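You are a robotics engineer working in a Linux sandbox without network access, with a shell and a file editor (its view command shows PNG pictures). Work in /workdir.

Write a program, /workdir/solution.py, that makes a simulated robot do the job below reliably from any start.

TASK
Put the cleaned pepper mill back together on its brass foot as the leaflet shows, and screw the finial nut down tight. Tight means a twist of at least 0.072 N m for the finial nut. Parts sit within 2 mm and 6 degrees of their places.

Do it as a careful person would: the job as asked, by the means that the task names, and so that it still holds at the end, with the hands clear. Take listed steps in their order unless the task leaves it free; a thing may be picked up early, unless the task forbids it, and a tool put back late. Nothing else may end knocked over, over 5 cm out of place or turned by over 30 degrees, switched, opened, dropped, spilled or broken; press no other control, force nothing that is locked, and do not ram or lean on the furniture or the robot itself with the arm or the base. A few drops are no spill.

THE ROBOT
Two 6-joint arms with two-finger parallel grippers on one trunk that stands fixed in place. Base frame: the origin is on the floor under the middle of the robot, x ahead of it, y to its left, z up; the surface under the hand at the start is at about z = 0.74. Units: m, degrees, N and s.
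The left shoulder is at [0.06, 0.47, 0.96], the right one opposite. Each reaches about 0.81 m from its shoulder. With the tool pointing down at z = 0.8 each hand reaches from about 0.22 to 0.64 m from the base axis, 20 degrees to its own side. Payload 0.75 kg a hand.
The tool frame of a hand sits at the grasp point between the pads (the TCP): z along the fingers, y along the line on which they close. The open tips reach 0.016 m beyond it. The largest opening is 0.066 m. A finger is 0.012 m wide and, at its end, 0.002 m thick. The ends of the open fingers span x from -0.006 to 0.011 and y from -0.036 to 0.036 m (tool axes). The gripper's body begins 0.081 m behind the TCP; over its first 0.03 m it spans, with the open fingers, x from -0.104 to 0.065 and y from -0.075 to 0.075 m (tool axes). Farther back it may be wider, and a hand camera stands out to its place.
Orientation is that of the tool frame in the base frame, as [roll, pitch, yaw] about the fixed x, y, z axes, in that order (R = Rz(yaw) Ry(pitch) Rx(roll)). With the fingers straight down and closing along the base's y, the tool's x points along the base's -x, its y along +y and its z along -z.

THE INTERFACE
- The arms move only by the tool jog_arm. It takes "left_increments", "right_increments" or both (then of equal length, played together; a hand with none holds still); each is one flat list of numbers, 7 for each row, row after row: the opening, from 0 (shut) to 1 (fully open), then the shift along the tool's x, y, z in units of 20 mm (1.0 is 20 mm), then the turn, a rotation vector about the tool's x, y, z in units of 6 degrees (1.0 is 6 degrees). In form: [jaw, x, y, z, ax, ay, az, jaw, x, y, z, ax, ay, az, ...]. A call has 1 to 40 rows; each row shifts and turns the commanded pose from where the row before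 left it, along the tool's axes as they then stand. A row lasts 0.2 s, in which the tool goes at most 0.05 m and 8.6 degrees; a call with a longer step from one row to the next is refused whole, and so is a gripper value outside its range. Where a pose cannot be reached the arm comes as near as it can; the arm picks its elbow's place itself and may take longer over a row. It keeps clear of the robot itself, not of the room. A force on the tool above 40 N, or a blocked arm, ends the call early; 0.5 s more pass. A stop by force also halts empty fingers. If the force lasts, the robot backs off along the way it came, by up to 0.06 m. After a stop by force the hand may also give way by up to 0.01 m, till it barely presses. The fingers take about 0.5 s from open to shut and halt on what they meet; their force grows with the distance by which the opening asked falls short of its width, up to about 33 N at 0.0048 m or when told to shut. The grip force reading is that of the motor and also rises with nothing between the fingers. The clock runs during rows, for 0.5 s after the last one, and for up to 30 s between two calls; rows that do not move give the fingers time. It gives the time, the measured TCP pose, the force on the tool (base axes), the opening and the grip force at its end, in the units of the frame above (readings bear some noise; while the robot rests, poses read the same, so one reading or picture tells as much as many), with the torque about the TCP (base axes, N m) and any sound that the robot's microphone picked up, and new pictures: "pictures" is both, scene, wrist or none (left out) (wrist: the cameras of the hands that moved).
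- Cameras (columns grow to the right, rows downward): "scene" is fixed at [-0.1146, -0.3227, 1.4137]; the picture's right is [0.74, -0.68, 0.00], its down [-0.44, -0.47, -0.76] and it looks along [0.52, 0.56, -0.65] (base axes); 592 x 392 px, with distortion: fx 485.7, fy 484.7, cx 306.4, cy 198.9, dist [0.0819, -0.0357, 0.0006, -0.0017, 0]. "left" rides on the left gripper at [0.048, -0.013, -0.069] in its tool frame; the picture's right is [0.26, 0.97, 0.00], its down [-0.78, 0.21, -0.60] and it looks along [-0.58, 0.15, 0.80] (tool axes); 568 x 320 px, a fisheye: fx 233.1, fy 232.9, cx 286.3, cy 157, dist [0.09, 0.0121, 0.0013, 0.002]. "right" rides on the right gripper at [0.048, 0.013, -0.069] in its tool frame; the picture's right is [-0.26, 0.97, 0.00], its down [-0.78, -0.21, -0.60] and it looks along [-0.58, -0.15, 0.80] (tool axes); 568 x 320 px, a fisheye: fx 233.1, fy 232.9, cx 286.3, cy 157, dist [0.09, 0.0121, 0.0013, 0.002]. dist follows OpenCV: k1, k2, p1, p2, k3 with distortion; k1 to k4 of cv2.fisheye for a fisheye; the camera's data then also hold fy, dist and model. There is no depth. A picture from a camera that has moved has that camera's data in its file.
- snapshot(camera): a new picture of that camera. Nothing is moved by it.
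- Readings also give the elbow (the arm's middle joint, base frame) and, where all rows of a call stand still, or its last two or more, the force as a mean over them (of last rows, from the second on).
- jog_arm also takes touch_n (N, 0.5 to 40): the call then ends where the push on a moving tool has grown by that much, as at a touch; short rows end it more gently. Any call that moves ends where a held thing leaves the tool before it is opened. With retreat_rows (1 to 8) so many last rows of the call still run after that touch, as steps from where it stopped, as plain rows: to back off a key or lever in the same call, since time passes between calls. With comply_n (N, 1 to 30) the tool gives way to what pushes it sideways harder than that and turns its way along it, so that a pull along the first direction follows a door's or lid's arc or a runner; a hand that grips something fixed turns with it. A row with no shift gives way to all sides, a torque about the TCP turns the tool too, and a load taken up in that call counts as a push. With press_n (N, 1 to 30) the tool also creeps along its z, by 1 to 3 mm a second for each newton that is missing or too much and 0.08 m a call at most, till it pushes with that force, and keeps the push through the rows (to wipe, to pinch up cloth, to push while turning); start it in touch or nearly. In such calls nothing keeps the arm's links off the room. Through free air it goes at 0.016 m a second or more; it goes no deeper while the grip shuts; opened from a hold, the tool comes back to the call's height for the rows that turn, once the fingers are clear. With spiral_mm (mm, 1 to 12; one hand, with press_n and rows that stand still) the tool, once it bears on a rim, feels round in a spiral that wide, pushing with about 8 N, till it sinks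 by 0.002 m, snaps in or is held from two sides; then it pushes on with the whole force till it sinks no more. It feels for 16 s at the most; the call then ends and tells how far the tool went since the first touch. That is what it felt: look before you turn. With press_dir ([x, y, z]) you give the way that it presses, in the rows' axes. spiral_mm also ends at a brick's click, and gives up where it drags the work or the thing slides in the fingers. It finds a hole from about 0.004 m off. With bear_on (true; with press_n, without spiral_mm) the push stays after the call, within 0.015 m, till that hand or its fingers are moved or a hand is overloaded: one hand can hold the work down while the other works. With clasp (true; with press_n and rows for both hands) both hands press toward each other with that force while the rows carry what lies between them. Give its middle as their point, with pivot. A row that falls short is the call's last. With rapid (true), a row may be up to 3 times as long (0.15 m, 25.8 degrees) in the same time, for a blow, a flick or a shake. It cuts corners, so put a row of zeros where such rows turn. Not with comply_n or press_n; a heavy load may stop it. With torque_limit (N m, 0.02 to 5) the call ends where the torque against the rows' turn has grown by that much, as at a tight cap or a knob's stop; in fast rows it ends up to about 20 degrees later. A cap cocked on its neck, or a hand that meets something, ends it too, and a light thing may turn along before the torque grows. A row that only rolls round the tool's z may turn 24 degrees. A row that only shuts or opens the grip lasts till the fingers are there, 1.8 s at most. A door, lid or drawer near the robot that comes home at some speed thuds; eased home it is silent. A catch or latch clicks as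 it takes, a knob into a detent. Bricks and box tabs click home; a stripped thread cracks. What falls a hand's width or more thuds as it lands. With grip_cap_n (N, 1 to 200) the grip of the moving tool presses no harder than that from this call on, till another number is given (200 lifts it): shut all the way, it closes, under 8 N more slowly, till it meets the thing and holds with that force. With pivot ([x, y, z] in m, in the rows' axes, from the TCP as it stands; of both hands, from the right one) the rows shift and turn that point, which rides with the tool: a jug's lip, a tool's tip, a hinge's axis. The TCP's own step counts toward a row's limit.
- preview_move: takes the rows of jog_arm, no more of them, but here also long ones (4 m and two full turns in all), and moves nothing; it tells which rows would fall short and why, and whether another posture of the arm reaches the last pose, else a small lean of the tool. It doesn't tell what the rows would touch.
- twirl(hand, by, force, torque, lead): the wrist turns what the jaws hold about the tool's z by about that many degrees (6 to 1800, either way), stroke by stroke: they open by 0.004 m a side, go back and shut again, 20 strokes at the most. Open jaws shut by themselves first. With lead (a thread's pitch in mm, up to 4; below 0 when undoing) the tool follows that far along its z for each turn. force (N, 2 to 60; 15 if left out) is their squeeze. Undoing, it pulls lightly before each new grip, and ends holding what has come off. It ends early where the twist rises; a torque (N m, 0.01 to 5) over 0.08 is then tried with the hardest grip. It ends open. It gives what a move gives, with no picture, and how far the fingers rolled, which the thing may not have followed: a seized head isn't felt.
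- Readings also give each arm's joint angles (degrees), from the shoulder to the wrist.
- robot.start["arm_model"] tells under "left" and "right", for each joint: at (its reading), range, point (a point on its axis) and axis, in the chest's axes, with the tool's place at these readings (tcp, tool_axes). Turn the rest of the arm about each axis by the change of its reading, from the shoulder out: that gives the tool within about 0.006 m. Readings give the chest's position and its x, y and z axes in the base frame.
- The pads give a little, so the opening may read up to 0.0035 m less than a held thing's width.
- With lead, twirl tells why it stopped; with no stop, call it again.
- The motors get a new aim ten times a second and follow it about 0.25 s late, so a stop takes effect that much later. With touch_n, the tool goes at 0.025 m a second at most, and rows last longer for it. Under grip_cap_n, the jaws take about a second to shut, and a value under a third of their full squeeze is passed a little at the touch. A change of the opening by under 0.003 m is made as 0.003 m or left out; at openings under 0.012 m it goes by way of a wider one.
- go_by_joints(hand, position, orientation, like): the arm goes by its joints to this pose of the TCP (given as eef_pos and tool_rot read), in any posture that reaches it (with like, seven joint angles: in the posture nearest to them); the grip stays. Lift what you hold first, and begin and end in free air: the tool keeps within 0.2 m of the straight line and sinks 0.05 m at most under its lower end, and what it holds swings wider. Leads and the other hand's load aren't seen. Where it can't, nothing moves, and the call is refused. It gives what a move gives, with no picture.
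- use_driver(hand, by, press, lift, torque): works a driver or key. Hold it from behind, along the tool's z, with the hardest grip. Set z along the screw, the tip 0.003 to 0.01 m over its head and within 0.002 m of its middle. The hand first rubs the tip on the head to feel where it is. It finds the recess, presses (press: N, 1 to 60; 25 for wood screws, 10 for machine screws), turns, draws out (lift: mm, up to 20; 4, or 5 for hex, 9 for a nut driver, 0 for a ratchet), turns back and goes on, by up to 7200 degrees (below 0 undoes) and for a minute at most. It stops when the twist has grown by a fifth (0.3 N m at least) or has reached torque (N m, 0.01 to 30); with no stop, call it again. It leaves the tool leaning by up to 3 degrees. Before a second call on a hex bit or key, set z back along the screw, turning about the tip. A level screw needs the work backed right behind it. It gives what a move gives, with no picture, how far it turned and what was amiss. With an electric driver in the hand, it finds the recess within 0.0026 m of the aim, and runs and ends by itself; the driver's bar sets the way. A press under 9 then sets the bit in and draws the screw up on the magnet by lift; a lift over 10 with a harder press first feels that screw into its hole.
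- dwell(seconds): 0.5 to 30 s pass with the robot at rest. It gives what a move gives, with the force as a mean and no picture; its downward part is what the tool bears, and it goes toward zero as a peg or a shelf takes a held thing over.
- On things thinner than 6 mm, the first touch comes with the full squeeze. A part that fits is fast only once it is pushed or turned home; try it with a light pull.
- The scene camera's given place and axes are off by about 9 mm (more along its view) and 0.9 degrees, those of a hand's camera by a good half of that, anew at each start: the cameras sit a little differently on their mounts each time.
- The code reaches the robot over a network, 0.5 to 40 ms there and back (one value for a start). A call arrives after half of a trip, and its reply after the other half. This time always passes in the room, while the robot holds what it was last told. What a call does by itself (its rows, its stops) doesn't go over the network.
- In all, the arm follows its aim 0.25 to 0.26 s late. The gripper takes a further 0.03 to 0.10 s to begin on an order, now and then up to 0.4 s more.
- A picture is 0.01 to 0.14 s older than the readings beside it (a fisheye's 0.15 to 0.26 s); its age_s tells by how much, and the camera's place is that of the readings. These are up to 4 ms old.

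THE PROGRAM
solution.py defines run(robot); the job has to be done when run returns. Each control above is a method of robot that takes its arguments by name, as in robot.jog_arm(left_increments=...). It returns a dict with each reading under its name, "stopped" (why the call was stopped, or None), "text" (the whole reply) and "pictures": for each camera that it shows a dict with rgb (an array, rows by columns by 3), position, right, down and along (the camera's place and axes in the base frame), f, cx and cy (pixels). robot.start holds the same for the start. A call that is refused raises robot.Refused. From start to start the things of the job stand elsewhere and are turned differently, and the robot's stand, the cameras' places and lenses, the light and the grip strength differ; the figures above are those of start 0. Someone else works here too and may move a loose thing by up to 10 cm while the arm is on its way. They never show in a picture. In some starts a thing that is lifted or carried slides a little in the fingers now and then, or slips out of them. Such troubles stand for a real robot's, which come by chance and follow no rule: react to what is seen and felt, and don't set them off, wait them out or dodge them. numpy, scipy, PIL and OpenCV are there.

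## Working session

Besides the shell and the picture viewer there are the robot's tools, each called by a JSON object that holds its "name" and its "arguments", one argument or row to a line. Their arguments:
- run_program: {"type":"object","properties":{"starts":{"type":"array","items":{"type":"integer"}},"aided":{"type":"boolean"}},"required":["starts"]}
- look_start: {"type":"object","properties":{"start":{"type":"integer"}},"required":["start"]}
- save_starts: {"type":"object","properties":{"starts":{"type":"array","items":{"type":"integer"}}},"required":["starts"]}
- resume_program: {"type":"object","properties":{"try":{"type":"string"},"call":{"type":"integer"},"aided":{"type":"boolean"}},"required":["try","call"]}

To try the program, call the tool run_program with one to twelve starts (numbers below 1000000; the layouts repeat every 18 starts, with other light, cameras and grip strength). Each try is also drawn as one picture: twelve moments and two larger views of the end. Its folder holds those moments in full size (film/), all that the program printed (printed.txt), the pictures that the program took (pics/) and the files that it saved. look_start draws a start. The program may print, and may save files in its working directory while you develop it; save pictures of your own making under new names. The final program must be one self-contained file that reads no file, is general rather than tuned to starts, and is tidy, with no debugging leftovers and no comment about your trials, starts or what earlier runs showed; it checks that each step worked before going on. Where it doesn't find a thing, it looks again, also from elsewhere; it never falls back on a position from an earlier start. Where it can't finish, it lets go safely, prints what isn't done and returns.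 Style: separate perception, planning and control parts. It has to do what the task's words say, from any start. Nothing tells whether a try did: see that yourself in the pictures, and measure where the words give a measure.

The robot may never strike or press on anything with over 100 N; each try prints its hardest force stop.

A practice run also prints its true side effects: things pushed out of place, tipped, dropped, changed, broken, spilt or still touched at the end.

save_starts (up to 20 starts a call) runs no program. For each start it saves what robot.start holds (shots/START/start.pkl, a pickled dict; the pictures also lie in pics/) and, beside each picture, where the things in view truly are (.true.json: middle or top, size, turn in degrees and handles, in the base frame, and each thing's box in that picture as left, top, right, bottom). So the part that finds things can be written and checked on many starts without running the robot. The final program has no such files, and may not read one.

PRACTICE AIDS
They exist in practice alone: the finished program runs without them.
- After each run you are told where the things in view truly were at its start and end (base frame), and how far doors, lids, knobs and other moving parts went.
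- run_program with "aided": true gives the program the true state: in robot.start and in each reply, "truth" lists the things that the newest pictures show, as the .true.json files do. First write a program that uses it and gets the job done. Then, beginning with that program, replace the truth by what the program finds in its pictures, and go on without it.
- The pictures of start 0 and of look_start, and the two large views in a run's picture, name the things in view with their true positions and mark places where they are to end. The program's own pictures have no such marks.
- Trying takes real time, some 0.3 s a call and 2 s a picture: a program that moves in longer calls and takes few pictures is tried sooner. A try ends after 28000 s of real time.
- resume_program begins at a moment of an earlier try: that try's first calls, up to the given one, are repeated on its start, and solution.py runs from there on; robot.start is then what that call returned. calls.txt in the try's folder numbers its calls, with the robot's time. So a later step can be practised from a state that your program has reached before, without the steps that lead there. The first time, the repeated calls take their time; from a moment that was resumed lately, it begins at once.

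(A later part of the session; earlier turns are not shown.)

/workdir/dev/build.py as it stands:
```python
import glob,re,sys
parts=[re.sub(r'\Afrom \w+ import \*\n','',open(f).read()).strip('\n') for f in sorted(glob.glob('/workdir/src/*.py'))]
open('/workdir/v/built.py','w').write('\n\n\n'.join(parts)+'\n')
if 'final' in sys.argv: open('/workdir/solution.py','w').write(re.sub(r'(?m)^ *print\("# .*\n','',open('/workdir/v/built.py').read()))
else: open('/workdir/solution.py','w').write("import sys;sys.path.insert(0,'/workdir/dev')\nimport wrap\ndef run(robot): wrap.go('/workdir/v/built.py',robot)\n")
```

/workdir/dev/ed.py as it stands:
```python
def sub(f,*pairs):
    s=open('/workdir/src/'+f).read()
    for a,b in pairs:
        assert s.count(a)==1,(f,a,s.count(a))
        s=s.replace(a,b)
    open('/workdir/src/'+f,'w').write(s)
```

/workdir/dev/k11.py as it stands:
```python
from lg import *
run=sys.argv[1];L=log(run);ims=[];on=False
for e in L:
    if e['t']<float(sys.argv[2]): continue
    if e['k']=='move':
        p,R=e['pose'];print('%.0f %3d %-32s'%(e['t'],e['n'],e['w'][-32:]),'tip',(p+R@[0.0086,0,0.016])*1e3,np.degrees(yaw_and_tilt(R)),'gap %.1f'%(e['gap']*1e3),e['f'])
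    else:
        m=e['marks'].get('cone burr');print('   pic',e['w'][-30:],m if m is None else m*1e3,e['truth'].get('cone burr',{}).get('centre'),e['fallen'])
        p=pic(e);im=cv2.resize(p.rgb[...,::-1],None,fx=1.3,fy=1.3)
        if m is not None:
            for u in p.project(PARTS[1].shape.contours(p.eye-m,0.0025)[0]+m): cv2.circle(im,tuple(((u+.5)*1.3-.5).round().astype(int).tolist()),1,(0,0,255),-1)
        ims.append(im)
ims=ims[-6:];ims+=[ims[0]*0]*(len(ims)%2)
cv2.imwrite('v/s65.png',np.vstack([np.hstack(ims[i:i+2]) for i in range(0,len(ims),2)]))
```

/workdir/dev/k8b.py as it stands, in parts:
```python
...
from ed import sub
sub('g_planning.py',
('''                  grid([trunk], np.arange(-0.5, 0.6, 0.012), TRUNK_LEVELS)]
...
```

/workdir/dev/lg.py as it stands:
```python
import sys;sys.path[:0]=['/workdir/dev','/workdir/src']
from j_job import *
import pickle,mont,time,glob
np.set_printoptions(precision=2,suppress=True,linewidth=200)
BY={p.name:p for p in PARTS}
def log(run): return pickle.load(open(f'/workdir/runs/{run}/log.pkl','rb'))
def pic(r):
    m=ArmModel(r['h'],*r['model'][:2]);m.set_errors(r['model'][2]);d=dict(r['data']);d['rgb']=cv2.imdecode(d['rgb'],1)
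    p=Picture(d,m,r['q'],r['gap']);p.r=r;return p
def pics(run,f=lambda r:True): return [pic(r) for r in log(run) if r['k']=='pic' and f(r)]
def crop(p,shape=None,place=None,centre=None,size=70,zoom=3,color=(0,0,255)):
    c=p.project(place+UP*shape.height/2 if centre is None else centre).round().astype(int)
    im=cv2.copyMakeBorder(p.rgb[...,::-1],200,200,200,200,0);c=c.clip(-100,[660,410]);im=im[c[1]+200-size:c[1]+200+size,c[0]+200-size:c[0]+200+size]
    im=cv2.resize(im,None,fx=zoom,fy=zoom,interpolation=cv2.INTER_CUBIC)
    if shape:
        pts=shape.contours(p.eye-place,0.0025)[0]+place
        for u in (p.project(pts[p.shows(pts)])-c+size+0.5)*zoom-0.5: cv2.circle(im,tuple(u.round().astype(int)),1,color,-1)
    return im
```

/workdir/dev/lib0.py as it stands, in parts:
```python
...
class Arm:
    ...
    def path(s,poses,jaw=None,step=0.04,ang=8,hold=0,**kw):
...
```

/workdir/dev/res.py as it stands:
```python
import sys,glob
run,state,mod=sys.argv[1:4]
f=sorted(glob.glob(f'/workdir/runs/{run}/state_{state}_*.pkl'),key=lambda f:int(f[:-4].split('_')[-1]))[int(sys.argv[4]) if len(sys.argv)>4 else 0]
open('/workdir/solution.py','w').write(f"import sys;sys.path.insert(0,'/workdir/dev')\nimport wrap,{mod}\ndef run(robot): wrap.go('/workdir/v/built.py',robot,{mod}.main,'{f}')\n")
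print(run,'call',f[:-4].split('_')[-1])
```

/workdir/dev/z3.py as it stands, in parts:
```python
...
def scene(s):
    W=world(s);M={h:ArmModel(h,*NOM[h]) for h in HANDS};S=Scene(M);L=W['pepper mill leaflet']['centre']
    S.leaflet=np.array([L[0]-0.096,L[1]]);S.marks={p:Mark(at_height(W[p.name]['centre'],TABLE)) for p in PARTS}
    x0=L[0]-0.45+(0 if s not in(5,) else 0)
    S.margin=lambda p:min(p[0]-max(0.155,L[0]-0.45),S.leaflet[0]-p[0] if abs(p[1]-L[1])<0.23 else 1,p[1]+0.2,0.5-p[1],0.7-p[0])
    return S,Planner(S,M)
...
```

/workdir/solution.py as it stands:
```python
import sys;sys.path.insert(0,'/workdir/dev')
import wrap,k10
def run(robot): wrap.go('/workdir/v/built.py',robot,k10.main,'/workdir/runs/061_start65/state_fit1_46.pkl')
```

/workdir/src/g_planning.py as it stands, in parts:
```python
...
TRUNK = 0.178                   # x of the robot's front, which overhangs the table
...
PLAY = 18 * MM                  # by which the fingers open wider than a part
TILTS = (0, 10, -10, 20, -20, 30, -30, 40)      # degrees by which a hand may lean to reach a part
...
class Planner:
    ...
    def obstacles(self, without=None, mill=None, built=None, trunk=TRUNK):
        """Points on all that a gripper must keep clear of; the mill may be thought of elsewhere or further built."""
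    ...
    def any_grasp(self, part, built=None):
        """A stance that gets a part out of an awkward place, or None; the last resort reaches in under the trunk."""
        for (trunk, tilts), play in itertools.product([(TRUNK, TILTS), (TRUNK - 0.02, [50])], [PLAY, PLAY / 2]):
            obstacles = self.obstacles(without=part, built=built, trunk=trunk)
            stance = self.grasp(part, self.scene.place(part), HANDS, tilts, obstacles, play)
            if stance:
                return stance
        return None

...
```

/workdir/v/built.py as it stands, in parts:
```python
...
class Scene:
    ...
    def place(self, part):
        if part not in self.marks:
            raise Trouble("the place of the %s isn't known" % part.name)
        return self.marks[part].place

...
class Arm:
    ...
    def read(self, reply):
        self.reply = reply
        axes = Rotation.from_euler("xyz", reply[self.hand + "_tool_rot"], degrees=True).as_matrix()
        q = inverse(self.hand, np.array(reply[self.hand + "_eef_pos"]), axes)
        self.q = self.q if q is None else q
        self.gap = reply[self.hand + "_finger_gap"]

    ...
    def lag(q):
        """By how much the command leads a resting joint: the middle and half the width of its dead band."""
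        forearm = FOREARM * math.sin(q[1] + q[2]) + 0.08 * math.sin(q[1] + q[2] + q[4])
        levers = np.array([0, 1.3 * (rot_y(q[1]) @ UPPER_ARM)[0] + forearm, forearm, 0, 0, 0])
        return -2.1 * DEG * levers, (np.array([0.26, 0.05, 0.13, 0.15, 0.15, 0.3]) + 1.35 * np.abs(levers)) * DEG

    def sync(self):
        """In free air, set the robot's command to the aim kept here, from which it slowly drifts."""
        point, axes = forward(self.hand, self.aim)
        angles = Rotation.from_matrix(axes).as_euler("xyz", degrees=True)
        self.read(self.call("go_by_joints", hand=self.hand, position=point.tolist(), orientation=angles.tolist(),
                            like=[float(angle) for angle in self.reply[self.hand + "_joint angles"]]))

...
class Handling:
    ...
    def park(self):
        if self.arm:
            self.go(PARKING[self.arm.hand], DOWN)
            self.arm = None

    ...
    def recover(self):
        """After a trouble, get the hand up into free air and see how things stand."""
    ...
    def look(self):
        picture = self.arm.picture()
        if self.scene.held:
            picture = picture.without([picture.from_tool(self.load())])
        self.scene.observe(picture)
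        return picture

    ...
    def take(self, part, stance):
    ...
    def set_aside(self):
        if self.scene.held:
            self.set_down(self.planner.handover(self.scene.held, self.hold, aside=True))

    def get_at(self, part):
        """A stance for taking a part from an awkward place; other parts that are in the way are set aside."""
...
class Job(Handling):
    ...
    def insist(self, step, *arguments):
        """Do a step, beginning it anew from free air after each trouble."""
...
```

```bash
cd /workdir && cat runs/066_start65/trace.txt; python dev/k11.py 066_start65 103 | cut -c1-150
```

```text
77 # take cone burr left yaw 180 tilt 0 room 17 at [23. 17.]
81 Trying again, since the cone burr is not where it was.
97 # examine cone burr
102 # take cone burr left yaw -171 tilt 50 room 2 at [17. 22.]
113 Trying again, since the left arm stopped: out of reach.
121 # examine cone burr
126 # take drive plate left yaw -25 tilt -30 room 6 at [22. 24.]
148 # set_down left yaw -6 tilt -30 room 34 at [38. 44.]
162 # take cone burr left yaw 174 tilt 50 room 5 at [17. 22.]
107  79 fetch/take                       tip [205.03 221.18 941.62] [-171.61   49.59] gap 29.8 [-7.4, 3.9, -0.5]
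110  81 fetch/take                       tip [204.79 224.03 776.16] [-171.11   50.05] gap 29.8 [-4.9, 4.4, 4.0]
   pic fetch/take/sight/look [171.75 216.49 740.  ] [0.178, 0.217, 0.749] {}
112  83 fetch/take/line                  tip [181.71 219.63 753.06] [-171.2    49.56] gap 29.8 [1.6, 0.3, 3.1]
   pic fetch/take/sight/look [175.43 217.31 740.  ] [0.178, 0.217, 0.749] {}
113  85 fetch/take/line                  tip [175.74 218.28 748.52] [-171.06   49.53] gap 29.8 [2.1, -0.4, 2.2]
114  86 recover/relax                    tip [175.44 218.18 748.52] [-171.06   49.53] gap 29.8 [2.8, -0.5, 3.1]
115  87 recover/open                     tip [175.24 218.12 748.42] [-171.36   49.54] gap 41.8 [1.8, -1.6, 3.2]
120  88 recover                          tip [210.42 224.35 940.74] [-171.81   50.04] gap 41.8 [-1.1, -0.1, -5.4]
   pic recover/look [175.37 217.33 740.  ] [0.178, 0.217, 0.749] {}
124  91 fetch/stand_up/examine/view      tip [253.69 224.66 945.08] [-175.22   -0.  ] gap 65.8 [6.1, -4.9, 1.4]
126  93 fetch/stand_up/examine/view      tip [254.85 222.34 790.48] [-175.14   -0.09] gap 65.8 [1.4, -1.2, 4.1]
   pic tch/stand_up/examine/view/look [175.38 217.36 740.  ] [0.178, 0.217, 0.749] {}
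135  95 fetch/get_at/take                tip [208.18 249.02 951.1 ] [-25.37 -29.94] gap 34.8 [4.7, -6.9, 0.5]
138  97 fetch/get_at/take                tip [209.26 249.47 796.4 ] [-25.34 -29.7 ] gap 34.8 [0.3, -2.9, 2.1]
   pic fetch/get_at/take/sight/look [172.05 216.46 740.  ] [0.178, 0.217, 0.749] {}
140  99 fetch/get_at/take/line           tip [209.62 248.31 762.37] [-25.23 -29.64] gap 34.8 [-2.5, 1.8, 3.7]
   pic fetch/get_at/take/sight/look [172.05 216.46 740.  ] [0.178, 0.217, 0.749] {}
141 101 fetch/get_at/take/close_on/sink  tip [210.61 248.47 752.1 ] [-25.02 -29.3 ] gap 34.8 [-1.4, 3.0, 4.2]
142 102 fetch/get_at/take/close_on/sink  tip [208.04 249.46 749.04] [-25.07 -30.1 ] gap 34.8 [-3.4, 4.3, 3.3]
143 103 fetch/get_at/take/close_on/trim  tip [208.36 249.27 748.8 ] [-25.07 -30.  ] gap 34.8 [-3.6, 3.0, 3.0]
144 104 fetch/get_at/take/close_on/trim  tip [209.89 249.33 747.71] [-24.75 -29.59] gap 34.8 [-4.2, 3.4, 4.1]
146 105 fetch/get_at/take/close_on/grip  tip [210.31 249.31 747.7 ] [-24.9  -29.58] gap 16.7 [-3.2, 3.1, 2.7]
   pic fetch/get_at/take/lift [172.05 216.46 740.  ] [0.178, 0.217, 0.749] {}
148 107 fetch/get_at/take/lift           tip [210.92 250.06 797.83] [-24.8  -29.27] gap 16.7 [0.9, -0.4, -5.9]
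152 108 fetch/get_at/set_aside/set_down  tip [362.86 441.86 949.5 ] [ -5.51 -29.97] gap 16.7 [-10.8, 1.1, -1.6]
155 110 fetch/get_at/set_aside/set_down  tip [363.11 440.59 798.06] [ -5.78 -30.07] gap 16.7 [1.3, 0.4, 3.1]
156 111 h/get_at/set_aside/set_down/line tip [362.97 440.03 756.42] [ -5.59 -30.09] gap 16.7 [-8.3, 1.0, 3.4]
158 112 h/get_at/set_aside/set_down/sink tip [363.84 439.88 748.26] [ -5.46 -30.1 ] gap 16.7 [-8.6, 1.9, 12.1]
158 113 /set_aside/set_down/let_go/relax tip [363.84 439.78 748.46] [ -5.46 -30.1 ] gap 16.7 [0.2, 0.3, 0.4]
160 114 t/set_aside/set_down/let_go/open tip [364.13 439.93 748.31] [ -5.5  -29.99] gap 34.7 [0.0, -0.4, -1.4]
162 115 h/get_at/set_aside/set_down/line tip [364.24 439.95 798.74] [ -5.59 -29.98] gap 34.7 [-1.2, -0.7, -5.4]
   pic get_at/set_aside/set_down/look [172.05 216.46 740.  ] None {}
170 117 fetch/take                       tip [205.93 213.01 941.97] [173.83  49.84] gap 38.7 [-6.1, 5.9, -0.8]
173 119 fetch/take                       tip [205.36 213.18 775.41] [173.71  49.78] gap 38.7 [-5.0, 4.8, 4.5]
   pic fetch/take/sight/look [172.05 216.46 740.  ] [0.178, 0.217, 0.749] {}
175 121 fetch/take/line                  tip [182.67 215.69 752.97] [173.97  49.63] gap 38.7 [2.6, -0.8, 2.7]
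   pic fetch/take/sight/look [175.55 215.85 740.  ] [0.178, 0.217, 0.749] {}
176 123 fetch/take/line                  tip [179.31 216.67 748.94] [174.03  49.71] gap 38.7 [2.9, -0.8, 2.6]
177 124 fetch/take/close_on/trim         tip [179.2  216.77 748.94] [174.03  49.71] gap 38.7 [2.8, -1.0, 3.4]
```

```bash
cd /workdir && python - <<'E'
import sys;sys.path.insert(0,'/workdir/dev')
from ed import sub
sub('g_planning.py',('''        for (trunk, tilts), play in itertools.product([(TRUNK, TILTS), (TRUNK - 0.02, [50])], [PLAY, PLAY / 2]):
''','''        for trunk, tilts, play in (TRUNK, TILTS, PLAY), (TRUNK, TILTS, PLAY / 2), (TRUNK - 0.02, [50], PLAY):
'''))
E
cat > dev/k10.py <<'E'
import numpy as np
def main(G,job):
    arm=job.arm=job.arms['left'];robot=arm.robot;robot.n=55
    arm.read(robot.start);arm.aim=arm.q+arm.lag(arm.q)[0];arm.ways=np.zeros(6);arm.sync();job.look()
    P=G['PARTS'];job.TRIES=3;job.scene.marks.pop(P[1],None);old=G['TRUNK']
    for part in (P[2],P[3]):
        G['TRUNK']=job.scene.place(part)[0]-0.003;G['Planner'].obstacles.__defaults__=(None,None,None,G['TRUNK'])
        try:
            s=job.get_at(part);job.take(part,s);print(part.name,'held',job.scene.held.name,job.arm.gap,np.degrees(G['yaw_and_tilt'](s.axes)))
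        except G['Trouble'] as e: print(part.name,e);job.recover()
        G['TRUNK']=old;G['Planner'].obstacles.__defaults__=(None,None,None,old)
        if job.scene.held is part:
            job.insist(job.fetch,part);print('fetched',job.scene.held.name,job.hold.hand)
        job.set_aside()
    job.park()
E
python dev/build.py; python dev/res.py 061_start65 fit1 k10
```

```text
061_start65 call 46
```

{"name": "resume_program", "arguments": {
  "try": "060_start65",
  "call": 55,
  "aided": true
}}

```text
start 65: the program ran to its end; ended at 155 s after 56 calls; force stops 0; side effects: none; picture: runs/067_start65/film.png
truly, at the start (base frame, m): mill foot middle [0.292, 0.012, 0.807], turned -49.0 degrees; cone burr middle [0.236, 0.173, 0.749], turned 69.0 degrees; ring burr middle [0.276, 0.095, 0.747], turned -86.0 degrees; spring middle [0.418, 0.132, 0.748], turned -10.0 degrees; shaft guide middle [0.337, 0.162, 0.744], turned -101.0 degrees; tall barrel middle [0.251, 0.323, 0.764], turned 82.0 degrees; brass band middle [0.297, -0.148, 0.746], turned 12.0 degrees; short barrel middle [0.395, -0.065, 0.754], turned 131.0 degrees; drive plate middle [0.222, 0.247, 0.746], turned 171.0 degrees; mill head middle [0.339, 0.285, 0.756], turned 63.0 degrees; finial nut middle [0.433, 0.31, 0.75], turned 32.0 degrees; pepper mill leaflet middle [0.574, 0.14, 0.873], turned -90.0 degrees
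truly, at the end (base frame, m): mill foot middle [0.292, 0.012, 0.807], turned -49.0 degrees; ring burr middle [0.378, 0.418, 0.747], turned 133.0 degrees; spring middle [0.418, 0.132, 0.748], turned -10.0 degrees; shaft guide middle [0.337, 0.162, 0.744], turned -101.0 degrees; tall barrel middle [0.251, 0.323, 0.764], turned 82.0 degrees; brass band middle [0.297, -0.148, 0.746], turned 12.0 degrees; short barrel middle [0.395, -0.065, 0.754], turned 131.0 degrees; drive plate middle [0.222, 0.247, 0.746], turned 171.0 degrees; mill head middle [0.339, 0.285, 0.756], turned 63.0 degrees; finial nut middle [0.433, 0.31, 0.75], turned 32.0 degrees; blue napkin middle [0.3, -0.411, 0.759], its own corners [[0.216, -0.414, 0.75], [0.294, -0.519, 0.742], [0.342, -0.312, 0.76], [0.269, -0.293, 0.743]], 21% lying open; folded orange t-shirt middle [0.262, 0.815, 0.771], turned -89.0 degrees; folded orange t-shirt middle [0.265, 0.819, 0.75], turned -91.0 degrees
ring burr held ring burr 0.0307 [-165.8   50. ]
fetched ring burr left
spring no hand can get at the spring
calls 111
```

```bash
cd /workdir && ls src dev bak && wc -l src/* && cat dev/build.py && cat dev/k3.py && cat dev/res.py
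```

```text
bak:
solution_025.py
solution_055.py
solution_057.py
src_020
src_021
src_023
src_025
src_029
src_032
src_034
src_055
src_057

dev:
__pycache__
a1.py
a2.py
a3.py
a4.py
a5.py
a6.py
a7.py
a8.py
a9.py
ab.py
b1.py
b2.py
build.py
c1.py
c2.py
c3.py
c4.py
c5.py
c6.py
c7.py
c8.py
c9.py
cam.py
d1.py
d2.py
d3.py
d4.py
d5.py
d6.py
d7.py
d8.py
d9.py
dry.py
e1.py
e2.py
e3.py
e4.py
e49.py
e5.py
e_arm.py
ed.py
ex.py
ex2.py
exp.py
f1.py
f2.py
f3.py
f4.py
f5.py
f6.py
f7.py
f8.py
f9.py
fs.py
g1.py
g2.py
g3.py
g4.py
gh.py
gh2.py
h1.py
h2.py
k1.py
k10.py
k11.py
k2.py
k3.py
k4.py
k5.py
k6.py
k7.py
k8.py
k8b.py
k9.py
lg.py
lib0.py
lib1.py
mont.py
n1.py
n2.py
n3.py
n4.py
n5.py
n6.py
n7.py
n8.py
n9.py
plot.py
r1.py
r2.py
r3.py
r4.py
r5.py
res.py
shapes0.py
survey0.py
sv.py
t1.py
t2.py
t3.py
t4.py
t5.py
t6.py
t7.py
t8.py
t9.py
u1.py
u2.py
u3.py
u4.py
u5.py
u6.py
u7.py
u8.py
u9.py
w1.py
w2.py
w3.py
w4.py
w5.py
w6.py
w7.py
w8.py
w9.py
wrap.py
x1.py
x2.py
y1.py
y2.py
y3.py
y4.py
y5.py
y6.py
y7.py
y8.py
y9.py
z1.py
z2.py
z3.py

src:
__pycache__
a_geometry.py
b_parts.py
c_pictures.py
d_measure.py
e_calibration.py
f_scene.py
g_planning.py
h_arm.py
i_handling.py
j_job.py
      0 src/__pycache__
    155 src/a_geometry.py
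    169 src/b_parts.py
    196 src/c_pictures.py
    164 src/d_measure.py
     80 src/e_calibration.py
    183 src/f_scene.py
    360 src/g_planning.py
    196 src/h_arm.py
    267 src/i_handling.py
    266 src/j_job.py
   2036 totalwc: src/__pycache__: Is a directory
```

```bash
cd /workdir && cat dev/build.py; echo ------; cat dev/k3.py; echo ------; cat dev/res.py; echo -----; cat src/j_job.py src/i_handling.py
```

```text
import glob,re,sys
parts=[re.sub(r'\Afrom \w+ import \*\n','',open(f).read()).strip('\n') for f in sorted(glob.glob('/workdir/src/*.py'))]
open('/workdir/v/built.py','w').write('\n\n\n'.join(parts)+'\n')
if 'final' in sys.argv: open('/workdir/solution.py','w').write(re.sub(r'(?m)^ *print\("# .*\n','',open('/workdir/v/built.py').read()))
else: open('/workdir/solution.py','w').write("import sys;sys.path.insert(0,'/workdir/dev')\nimport wrap\ndef run(robot): wrap.go('/workdir/v/built.py',robot)\n")
------
import numpy as np,math,sys,pickle
CFG=dict(x=4.0,pulls=4,steer=True,push=14,step=4,n=12,drag=False)
def setup(G,job):
    robot=job.arms['left'].robot;robot.n=555
    arm=job.arm=job.arms['left'];arm.read(robot.start);arm.aim=np.radians([37.39,27.5,82.17,-1.06,69.31,160.]);arm.ways=np.zeros(6)
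    arm.jaw=G['opening'](G['NUT'].width)/G['FULL_GAP']
    job.turns=6.08;job.snug=True;job.felt=[]
    return robot,arm
def main(G,job):
    robot,arm=setup(G,job);globals().update({k:v for k,v in G.items() if k not in('main','print','__name__')})
    S={}
    def ang(r):
        tr={t['name']:t for t in r.get('truth',[])}
        if 'finial nut' not in tr or 'mill foot' not in tr: return '?'
        n,ft=tr['finial nut'],tr['mill foot'];rel=n['yaw']-ft['yaw'];S.setdefault('rel',rel);S.setdefault('foot',ft['yaw'])
        return 'A%d s%d'%((S['rel']-rel+20)%360-20,(S['foot']-ft['yaw']+20)%360-20)
    def tq(): return arm.reply['left_ft_torque'][2]
    spot=np.array([CFG['x']*MM,0,FINGER_END+NUT.grip[2]]);axes=arm.pose[1];place=arm.place_of([0.7*MM,0,FINGER_END+NUT.grip[2]])
    for k in range(CFG['pulls']):
        place=at_height(place,TABLE+NUT.seat)
        arm.line(place+UP*8*MM-axes@spot,axes,rest=2)
        fit=locate(arm.picture(),NUT.shape,place,6*MM)
        if k==0 and CFG['drag']:
            T=[]
            for i in range(8): arm.roll(arm.aim[5]-3*DEG,2*DEG);T.append(tq())
            print('free',T,np.mean(T[1:]).round(3));arm.roll(160*DEG);arm.sync()
        job.close_on(NUT,fit.place,spot,job.HARDEST_GRIP)
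        arm.relax();arm.open(NUT.width+5*MM)
        arm.sink(at_height(arm.place_of(spot),TABLE+NUT.seat-NUT.grip[2]-4*MM),spot)
        if k<2 and CFG['drag']:
            arm.push(CFG['push']);T=[]
            for i in range(9): arm.roll(arm.aim[5]-3*DEG,2*DEG);T.append(tq())
            print('drag',T,np.mean(T[2:]).round(3),ang(arm.reply),'fz',arm.reply['left_ft_force'][2])
        arm.push(3);arm.grip(job.HARDEST_GRIP);print('grip',arm.reply['left_grip_force'],arm.gap,ang(robot.snapshot(camera='left')))
        arm.push(CFG['push']);p0=arm.place_of(spot);q0=arm.q.copy();out=[]
        for i in range(CFG['n']):
            if i==0: a0=arm.aim.copy()
            arm.send([a0+arm.steered(q0-ROLL*(i+f)*CFG['step']*DEG,p0,spot)-q0 for f in (0.5,1)])
            d=arm.pose[1].T@(arm.place_of(spot)-p0)*1e3
            out.append('%.2f/%.1f %s (%.1f,%.1f,g%.1f)'%(tq(),np.degrees(arm.q[5]-arm.aim[5]),ang(arm.reply),d[0],d[1],arm.gap*1e3))
        print(' | '.join(out));print('end',ang(robot.snapshot(camera='left')),flush=True)
        place=arm.place_of(spot);job.let_go(opening(NUT.width));arm.roll(160*DEG);arm.sync()
------
import sys,glob
run,state,mod=sys.argv[1:4]
f=sorted(glob.glob(f'/workdir/runs/{run}/state_{state}_*.pkl'),key=lambda f:int(f[:-4].split('_')[-1]))[int(sys.argv[4]) if len(sys.argv)>4 else 0]
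open('/workdir/solution.py','w').write(f"import sys;sys.path.insert(0,'/workdir/dev')\nimport wrap,{mod}\ndef run(robot): wrap.go('/workdir/v/built.py',robot,{mod}.main,'{f}')\n")
print(run,'call',f[:-4].split('_')[-1])
-----
from i_handling import *
# =====================================================================
# Control: the job
# =====================================================================

def rocking(angle, count):
    """Twists that swing to and fro by an angle."""
    return angle * np.sin(np.arange(count) * math.pi / 4)


class Job(Handling):
    TRIES = 8
    HARDEST_GRIP = 60
    STROKE, STROKES = 160, 18       # the wrist rolls so many degrees to each side, so many times at most
    # Shake (mm) and roll (degrees) with which a square hole is searched for the shaft's square.
    TWISTS = [(1.0, 25), (1.0, 50), (1.2, 0), (1.2, -25), (1.2, -50), (1.8, -25), (1.8, 0), (1.8, 25), (1.8, 50)]
    PULL = 45                       # degrees by which the wrist rolls with one grip once the nut is on its seat
    TIP_DRAG = 0.09                 # N m, what the fingertips take up as they rub on the head
    # The nut's underside in tool axes: near the wrist's axis for running it down, on the pads' middle for the pulls.
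    RUNNING_SPOT, PULLING_SPOT = np.array([(0.7, 0, 0), (4.5, 0, 0)]) * MM + UP * FINGER_END + NUT.grip
    SEATED = 3.5 * MM               # a part that is seen to lie higher than this doesn't sit

    def __init__(self, robot):
        super().__init__(robot)
        self.site = None            # where the foot is being carried
        self.threaded = None        # the last part that a hand has felt go over the shaft
        self.turns = 0.0            # of the nut
        self.snug = False           # the nut has met its seat
        self.felt = []              # for each pull since then, whether the wrist has felt the full twist

    @property
    def tight(self):
        """The full twist has been felt twice; as the pads and the mat yield under it, four more pulls have followed."""
        return sum(self.felt) >= 2 and any(self.felt[:-4])

    def run(self):
        try:
            self.insist(self.survey)
            self.insist(self.place_foot)
            for part in PARTS[1:]:
                self.insist(self.fit, part)
            self.insist(self.tighten)
            self.insist(self.park)
            print("The mill is together and its nut is tight.")
        except Trouble as trouble:
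            self.give_up(trouble)

    def insist(self, step, *arguments):
        """Do a step, beginning it anew from free air after each trouble."""
        for attempt in range(self.TRIES):
            try:
                if attempt:
                    self.recover()
                return step(*arguments)
            except Trouble as trouble:
                if attempt == self.TRIES - 1:
                    raise
                print("Trying again, since %s." % trouble)

    def give_up(self, trouble):
        for step in (self.recover, self.set_aside, self.park):
            with contextlib.suppress(Trouble):
                self.insist(step)
        undone = ["fit the " + part.name for part in PARTS[self.scene.built:]] + ["tighten the nut"] * (not self.tight)
        print("Giving up, since %s. Not done: %s." % (trouble, ", ".join(undone) or "clear the hands away"))

    # ----- building

    def place_foot(self):
        """Have the foot stand where there is room to build and the hands reach it."""
        self.stand_up(FOOT)
        if not self.scene.held:
            move = self.planner.foot_move()
            if not move:
                return
            stance, self.site = move
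            self.take(FOOT, stance)
        self.set_down(self.planner.setting(FOOT, self.site, self.hold) or self.hold)
        self.sight(FOOT, self.scene.place(FOOT))

    def fit(self, part):
        """Put the next part on the mill and see that it sits."""
        scene = self.scene
        if scene.held is not FOOT:
            self.find(FOOT)
        if scene.held is FOOT or not scene.held and not (scene.stands(FOOT) and self.planner.builders()):
            self.place_foot()
        if scene.held or self.threaded is not part and self.search(part):
            self.fetch(part)
            self.lower(part, self.align(part))
            scene.held, self.threaded = None, part
            if part is NUT:
                self.turns, self.snug, self.felt = 0.0, False, []
                self.stroke()
            self.let_go(opening(part.width))
            scene.renew(FOOT)
            self.arm.line(at_height(self.arm.pose[0], 0.92), rest=2)
        highest = (NUT_RESTS if part is NUT else part.seat) + self.SEATED
        height = self.inspect(part, highest)
        if height > highest:
            self.take_off(part, height)
            raise Trouble("the %s has stuck %.0f mm above its seat" % (part.name, (height - part.seat) / MM))
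        scene.built += 1

    def align(self, part):
        """Bring the held part over the shaft's tip; gives where it now sits in the tool's axes."""
        arm, scene = self.arm, self.scene
        turns = [self.STROKE] if part is NUT else range(-105, 106, 15)
        point, axes = self.planner.threading(arm.hand, part, self.hold.spot, turns)
        self.go(point, axes)
        self.sight(FOOT, scene.place(FOOT))
        shaft = scene.place(FOOT)
        arm.line(shaft + UP * (SHAFT_TOP + 0.018) - axes @ self.hold.spot, axes, rest=2)
        self.check_hold()
        fit = locate_held(arm.picture(), part.shape, arm.place_of(self.hold.spot))
        spot = self.hold.spot = arm.pose[1].T @ (fit.place - arm.pose[0])
        arm.trim(shaft, spot, 1.5 * MM, 1)
        arm.sink(shaft + UP * (SHAFT_TOP + 7 * MM), spot)
        arm.trim(shaft, spot, 0.6 * MM)
        return spot

    def lower(self, part, spot):
        """Take the held part as far down the shaft as the hand can go."""
        arm, shaft = self.arm, self.scene.place(FOOT)
        rest = NUT_RESTS if part is NUT else part.seat
        lowest, roll = max(rest, LOWEST_ON_SHAFT - TABLE - spot[2]), arm.q[5]

        def height():
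            return arm.place_of(spot)[2] - TABLE

        while height() > lowest + 2.5 * MM:
            goal = max(height() - (9 * MM if height() > 0.1 else 14 * MM), lowest - (5 * MM if lowest == rest else 0))
            arm.sink(shaft + UP * goal, spot)
            before = height()
            if before > max(goal + 4.5 * MM, lowest + 2.5 * MM) and not self.work_past(part, spot, roll):
                if before > SHAFT_SQUARE - (14 if part.keyed else 8) * MM:
                    self.scene.doubt(part)
                    raise Trouble("the %s doesn't go over the shaft" % part.name)
                break
        self.check_hold()
        if lowest == rest:
            arm.sink(shaft + UP * (height() - 6 * MM), spot)
            arm.wiggle(shaft, spot, 1.2 * MM, rocking(3 * DEG, 9))

    def work_past(self, part, spot, roll):
        """Shake the held part and twist it to each side of a roll of the wrist till it drops; tells whether it did."""
        arm, shaft = self.arm, self.scene.place(FOOT)
        at_square = part.keyed and -14 * MM < arm.place_of(spot)[2] - TABLE - SHAFT_SQUARE < 6 * MM
        if at_square:
            arm.grip(self.HARDEST_GRIP)
        for radius, twist in self.TWISTS if at_square else [(1.2, 0), (2.0, 0), (2.8, 0)]:
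            before = arm.place_of(spot)[2]
            twists = np.linspace(0, roll + twist * DEG - arm.q[5], 14) if at_square else rocking(4 * DEG, 13)
            arm.wiggle(shaft, spot, radius * MM, twists)
            if arm.place_of(spot)[2] < before - 2.5 * MM:
                return True
        return False

    def inspect(self, part, highest):
        """The height at which a part lies on the shaft; looks from further sides while that seems over `highest`."""
        scene, arm, heights = self.scene, self.use_builder(), []
        arm.jaw = 1.0
        for point, axes in self.planner.views(arm.hand, scene.place(FOOT), 0.1, 0.17)[:3]:
            self.go(point, axes)
            fit = locate_on_shaft(self.look(), scene.place(FOOT), part)
            print("# rise", part.name, "%.1f %.2f" % ((fit.place[2] - TABLE - part.seat) / MM, fit.strength))
            if not fit.absent if self.threaded is part else fit.good and fit.place[2] > TABLE + part.seat - 4.5 * MM:
                heights.append(fit.place[2] - TABLE)
            if min(heights, default=math.inf) <= highest:
                break
        if part in scene.marks or not heights:
            self.threaded = None
            raise Trouble("the %s is not to be seen on the shaft" % part.name)
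        return min(heights)

    def take_off(self, part, height):
        """Take a part that has stuck at this height off the shaft again."""
        arm, place = self.arm, self.scene.place(FOOT) + UP * height
        spot = np.array([PAD_MIDDLE, 0, FINGER_END + part.grip[2]])
        point, axes = self.planner.threading(arm.hand, part, spot)
        if place[2] + spot[2] < LOWEST_ON_SHAFT:
            return
        arm.jaw = opening(part.width) / FULL_GAP
        self.go(point, axes)
        levels = TABLE + SHAFT_TOP + 0.02, place[2] + 0.014
        arm.move([(at_height(place, z) - axes @ spot, axes) for z in levels], step=0.012, rest=2)
        self.close_on(part, place, spot)
        self.threaded = None
        self.lift(part, place, Stance(arm.hand, point, axes, spot, opening(part.width)), SHAFT_TOP + 0.02 - height)

    def use_builder(self):
        hands = self.planner.builders() or [min(HANDS, key=lambda hand: norm(SHOULDER[hand] - self.scene.place(FOOT)))]
        return self.arm if self.arm and self.arm.hand in hands else self.use(hands[0])

    # ----- the nut

    def tighten(self):
        """Turn the nut stroke by stroke till the wrist feels that it is tight."""
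        scene = self.scene
        self.find(FOOT)
        arm = self.use_builder()
        point, axes = self.planner.threading(arm.hand, NUT, self.RUNNING_SPOT, [self.STROKE])
        arm.jaw = opening(NUT.width) / FULL_GAP
        self.go(point, axes)
        place = self.sight(FOOT, scene.place(FOOT))
        for _ in range(self.STROKES):
            if self.tight:
                break
            spot = self.PULLING_SPOT if self.snug else self.RUNNING_SPOT
            place = at_height(place, TABLE + max(NUT.seat, NUT_RESTS - PITCH * self.turns))
            arm.line(place + UP * 8 * MM - axes @ spot, axes, rest=2)
            fit = locate(arm.picture(), NUT.shape, place, 6 * MM)
            if fit.absent:
                raise Trouble("the %s is not on the shaft" % NUT.name)
            self.close_on(NUT, fit.place, spot, self.HARDEST_GRIP)
            if self.snug:
                self.draw_tight(spot)
            else:
                self.stroke()
            place = (fit.place + arm.place_of(spot)) / 2       # the mill follows the hand only in part
            scene.renew(FOOT, place)
            self.let_go(opening(NUT.width))
            if not self.tight:
                arm.roll(self.STROKE * DEG)
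                arm.sync()
        if not self.tight:
            raise Trouble("the %s doesn't get tight" % NUT.name)
        arm.line(at_height(arm.pose[0], 0.92), rest=2)
        if self.inspect(NUT, NUT.seat + self.SEATED) > NUT.seat + self.SEATED:
            raise Trouble("the %s has bound above its seat" % NUT.name)

    def stroke(self):
        """Run the held nut down through the wrist's range, or till it meets its seat."""
        arm, start = self.arm, self.arm.q[5]
        arm.push(4)
        stopped = arm.roll(max(-self.STROKE * DEG, start - (NUT_TURNS - self.turns) * 2 * math.pi), torque_limit=0.05)
        self.turns += (start - arm.q[5]) / (2 * math.pi)
        self.snug = self.turns > NUT_TURNS - (0.75 if stopped else 0.05)
        print("# turns %.2f" % self.turns, stopped, arm.place_of([0, 0, FINGER_END]) * 1e3)

    def draw_tight(self, spot):
        """Turn the held nut on against its seat, and note whether the wrist feels the twist that is asked for.

        The mill stands free and takes a twist only as far as a push gives it friction on the mat. Such a push would
        slide the fingers down the nut, so their tips are set on the head first.
        """
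        arm = self.arm
        arm.relax()
        arm.open(NUT.width + 5 * MM)
        arm.sink(at_height(arm.place_of(spot), TABLE + NUT.seat - NUT.grip[2] - 4 * MM), spot)
        arm.push(3)
        arm.grip(self.HARDEST_GRIP)
        end = arm.aim[5] - self.PULL * DEG

        def twist(limit):
            arm.push(14)
            return arm.roll(end, 2 * DEG, spot, torque_limit=limit + self.TIP_DRAG)

        self.felt.append(twist(TIGHT))
        print("# pull", self.felt, (arm.q[5] - end) / DEG, arm.gap * 1e3)
        if self.felt[-1]:
            twist(4 * TIGHT)


def run(robot):
    Job(robot).run()
from h_arm import *
# =====================================================================
# Control: looking, taking and setting down
# =====================================================================

# Poses (x, y, z, yaw and tilt in degrees) from which the hands' cameras cover the table.
VIEWS = {"left": [(0.36, 0.38, 0.95, 45, -10), (0.44, 0.36, 0.96, 30, -5), (0.44, 0.22, 0.95, 45, -10),
                  (0.44, 0.12, 0.95, -45, 10), (0.37, 0.05, 0.95, 45, -10), (0.28, 0.05, 0.94, 0, -10),
                  (0.26, 0.22, 0.97, 0, -10), (0.36, 0.28, 0.93, -85, -10)],
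         "right": [(0.38, -0.14, 0.95, -60, -10), (0.44, -0.12, 0.96, -30, -10), (0.26, -0.04, 0.95, 0, -10),
                   (0.38, -0.05, 0.95, 20, 15), (0.44, -0.14, 0.97, 45, -10), (0.36, -0.14, 0.93, 85, -10)]}


class Handling:
    """Works with one arm at a time, while the other one is parked."""

    GRIP_FORCE = 22

    def __init__(self, robot):
        self.arms = {hand: Arm(robot, hand) for hand in HANDS}
        models = {hand: arm.model for hand, arm in self.arms.items()}
        self.scene = Scene(models)
        self.planner = Planner(self.scene, models)
        self.arm = None         # the arm at work
        self.hold = None        # the stance in which it has taken scene.held

    # ----- moving about

    def use(self, hand):
        if self.arm is not self.arms[hand]:
            self.park()
            self.arm = self.arms[hand]
        return self.arm

    def park(self):
        if self.arm:
            self.go(PARKING[self.arm.hand], DOWN)
            self.arm = None

    def go(self, point, axes):
        load = self.scene.held and np.array([self.load().min(0), self.load().max(0)])
        *way, goal = self.planner.route(self.arm.hand, *self.arm.pose, point, axes, load)
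        self.arm.move(way)
        self.arm.sync()
        self.check_hold()
        self.arm.move([goal], rest=2)
        self.check_hold()

    def load(self):
        """Points round the held part, in tool axes."""
        body = self.scene.body(self.scene.held)
        return self.hold.spot + cylinder(-UP * 2 * MM, body.radius + 2 * MM, body.height + 3 * MM) @ self.hold.axes

    def still_held(self):
        return self.arm.gap > self.scene.body(self.scene.held).thinnest * 0.6

    def check_hold(self):
        if self.scene.held and not self.still_held():
            raise Trouble("the %s has left the fingers" % self.scene.held.name)

    def recover(self):
        """After a trouble, get the hand up into free air and see how things stand."""
        arm = self.arm
        if not arm:
            return
        arm.relax()
        if self.scene.held and not self.still_held():
            self.scene.lose(self.scene.held)
            self.scene.held = None
        if not self.scene.held:
            arm.open(max(arm.gap, 0.02) + 0.012)
        point, axes = arm.pose
        arm.move([(corner, axes) for corner in self.planner.way_out(arm.hand, point, axes)], step=0.01)
        arm.sync()
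        self.look()

    # ----- looking

    def survey(self):
        """Look the whole table over, which also calibrates the arms and their cameras."""
        for arm in self.arms.values():
            arm.sync()
            arm.line(PARKING[arm.hand], DOWN, step=0.04)
        pictures = []
        for hand, arm in self.arms.items():
            for *point, yaw, tilt in VIEWS[hand]:
                arm.line(np.array(point), tool_axes(yaw * DEG, tilt * DEG), step=0.04, rest=2)
                pictures.append(arm.picture())
            fingers = [pictures[-1]]
            for gap in (0.046, 0.03, 0.017):
                arm.open(gap)
                fingers.append(arm.picture())
            arm.model.mount_at = arm.model.mount_at + find_mount(fingers)[0]
            arm.model.set_errors(arm.model.errors)
            arm.jaw = 1.0
            arm.move([(at_height(arm.pose[0], 0.97), arm.pose[1]), (PARKING[hand], DOWN)], step=0.04)
        for picture in pictures:
            picture.settle()
        self.scene.first_sight(pictures)
        for part in PARTS:
            self.search(part)

    def look(self):
        picture = self.arm.picture()
        if self.scene.held:
            picture = picture.without([picture.from_tool(self.load())])
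        self.scene.observe(picture)
        return picture

    def search(self, part):
        """Look the mat over, outward from the hand, if a part's place isn't known; tells whether it is known then."""
        scene = self.scene
        if part not in scene.marks:
            scene.lose(part)
            height = TRAVEL_HEIGHT - TABLE if scene.held or FOOT not in scene.marks else 0.11
            for place in self.planner.lookouts(self.arm.pose[0] if self.arm else PARKING["left"]):
                hands = [self.arm.hand] if scene.held else HANDS
                if self.view(hands, place, 0.02, height, 1) and part in scene.marks:
                    break
        return part in scene.marks

    def view(self, hands, place, aside, height, count):
        """Pictures of a place from up to `count` sides, by the hand that gets most of them."""
        views = {hand: self.planner.views(hand, place, aside, height)[:count] for hand in hands}
        hand = max(hands, key=lambda hand: (len(views[hand]), self.arms[hand] is self.arm))
        pictures = []
        for point, axes in views[hand]:
            self.use(hand).jaw = 0.0 if self.scene.held else 1.0
            self.go(point, axes)
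            pictures.append(self.look())
        return pictures

    def find(self, part):
        if not self.search(part):
            raise Trouble("the %s is not to be seen" % part.name)

    def examine(self, part):
        """Look closely at how a part lies that may have fallen."""
        height = FINGER_END + 0.03 + (SHAFT_TOP if part is FOOT else max(2 * part.radius, part.height))
        place = self.scene.place(part)
        pictures = self.view(HANDS, place, 0.045, height, 3) or self.view(HANDS, place, 0.07, height, 3)
        if not pictures:
            raise Trouble("no hand gets near the %s" % part.name)
        self.scene.judge(pictures, part)

    def sight(self, part, expected):
        """Where a part stands that should be close below the hand."""
        fit = self.scene.verify(self.look(), part)
        if fit.absent or norm(fit.place - expected) > 8 * MM:
            raise Trouble("the %s is not where it was" % part.name)
        return fit.place

    # ----- taking and setting down

    def take(self, part, stance):
        arm, axes, body = self.use(stance.hand), stance.axes, self.scene.body(part)
        arm.jaw = stance.gap / FULL_GAP
        self.planner.failures.append(stance)
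        back = retreat(stance.point, axes)
        self.go(stance.point + back * 0.05, axes)
        place = self.sight(part, stance.point + axes @ stance.spot)
        arm.line(place + back * 0.014 - axes @ stance.spot, axes, step=0.012, rest=2)
        place = self.sight(part, place)
        self.scene.doubt(part)
        if back is not UP:
            arm.line(place + UP * 2 * MM - axes @ stance.spot, axes, step=0.004)
        self.close_on(body, place, stance.spot)
        self.planner.failures.pop()
        self.scene.unsure.discard(part)
        del self.scene.marks[part]
        self.lift(part, place, stance, 0.05)

    def close_on(self, body, place, spot, force=GRIP_FORCE):
        """From a little above, bring the open fingers round a part and grip it."""
        arm = self.arm
        target, end = place + body.grip, spot + arm.pose[1].T @ body.grip
        arm.trim(target, end, 1.2 * MM, 2)
        lack = arm.sink(target + UP * 3 * MM, end) + 3 * MM
        for _ in range(4):
            if 1.2 * MM < lack < 8 * MM:
                lack = arm.sink(target, end, steady=True)
        if lack > 3 * MM:
            raise Trouble("the fingers don't get down round the %s" % body.name)
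        if lack < -2 * MM:
            arm.relax()
        arm.trim(target, end, 0.8 * MM)
        arm.grip(force)
        if abs(arm.gap - body.width) > 3 * MM if body in PARTS else arm.gap < 0.7 * body.thinnest:
            raise Trouble("the fingers have missed the %s" % body.name)

    def lift(self, part, place, stance, height):
        """See how a gripped part sits in the fingers and lift it."""
        arm, body = self.arm, self.scene.body(part)
        point, axes = arm.pose
        spot = axes.T @ (locate(arm.picture(), body.shape, place, 3 * MM).place - point)
        self.scene.held, self.hold = part, replace(stance, point=point, spot=spot)
        out = np.array([max(0, TRUNK + 6 * MM + body.radius - place[0]), 0, 0])
        rise = max(5 * MM, min(out[0] / 2, TRUNK_LEVELS[0] - TABLE - body.height))
        arm.move([(point + out + UP * rise, axes), (point + out + UP * height, axes)], step=0.01)
        self.check_hold()

    def set_down(self, stance):
        arm, part = self.arm, self.scene.held
        body = self.scene.body(part)
        self.planner.failures.append(stance)
        self.go(stance.point + UP * 0.05, stance.axes)
        arm.line(stance.point + UP * 0.01, stance.axes, step=0.012)
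        arm.sink(at_height(arm.place_of(stance.spot), TABLE - 3 * MM), stance.spot)
        self.check_hold()
        self.planner.failures.pop()
        self.scene.renew(part, arm.place_of(stance.spot))
        if body is not part:
            self.scene.doubt(part)
        self.let_go(stance.gap)
        arm.line(arm.pose[0] + UP * 0.05, step=0.012, rest=2)
        self.look()

    def let_go(self, gap):
        self.scene.held = None
        self.arm.relax()
        self.arm.open(gap)

    def set_aside(self):
        if self.scene.held:
            self.set_down(self.planner.handover(self.scene.held, self.hold, aside=True))

    def get_at(self, part):
        """A stance for taking a part from an awkward place; other parts that are in the way are set aside."""
        for _ in range(4):
            stance = self.planner.any_grasp(part)
            if stance:
                return stance
            self.take(*self.planner.hindrance(part))
            self.set_aside()
        raise Trouble("other parts hem the %s in" % part.name)

    def stand_up(self, part):
        """See to it that a part stands upright at a known place, unless it is held upright."""
        scene, planner = self.scene, self.planner
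        if scene.held is not part:
            self.set_aside()
        for _ in range(6):
            if not scene.held:
                self.find(part)
                if part in scene.unsure:
                    self.examine(part)
            if part not in scene.fallen:
                return
            fallen = scene.fallen[part]
            if not scene.held:
                self.take(part, planner.fallen_grasp(fallen) or self.get_at(part))
            across = abs(self.hold.axes[:, 1] @ fallen.axes[:, 2]) < 0.05
            self.set_down(planner.righting(fallen, self.hold) if across else planner.handover(part, self.hold))
        raise Trouble("the %s doesn't stay upright" % part.name)

    def fetch(self, part):
        """Get a part, upright, into a hand that can put it on the mill."""
        scene, planner = self.scene, self.planner
        for _ in range(4):
            self.stand_up(part)
            if not scene.held:
                self.take(part, planner.grasp(part, scene.place(part), planner.builders()) or self.get_at(part))
            upright = scene.stands(part) and abs(yaw_and_tilt(self.hold.axes)[1]) < 5 * DEG
            if upright and self.hold.hand in planner.builders():
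                return
            self.set_down(planner.handover(part, self.hold))
        raise Trouble("no building hand gets the %s" % part.name)
```

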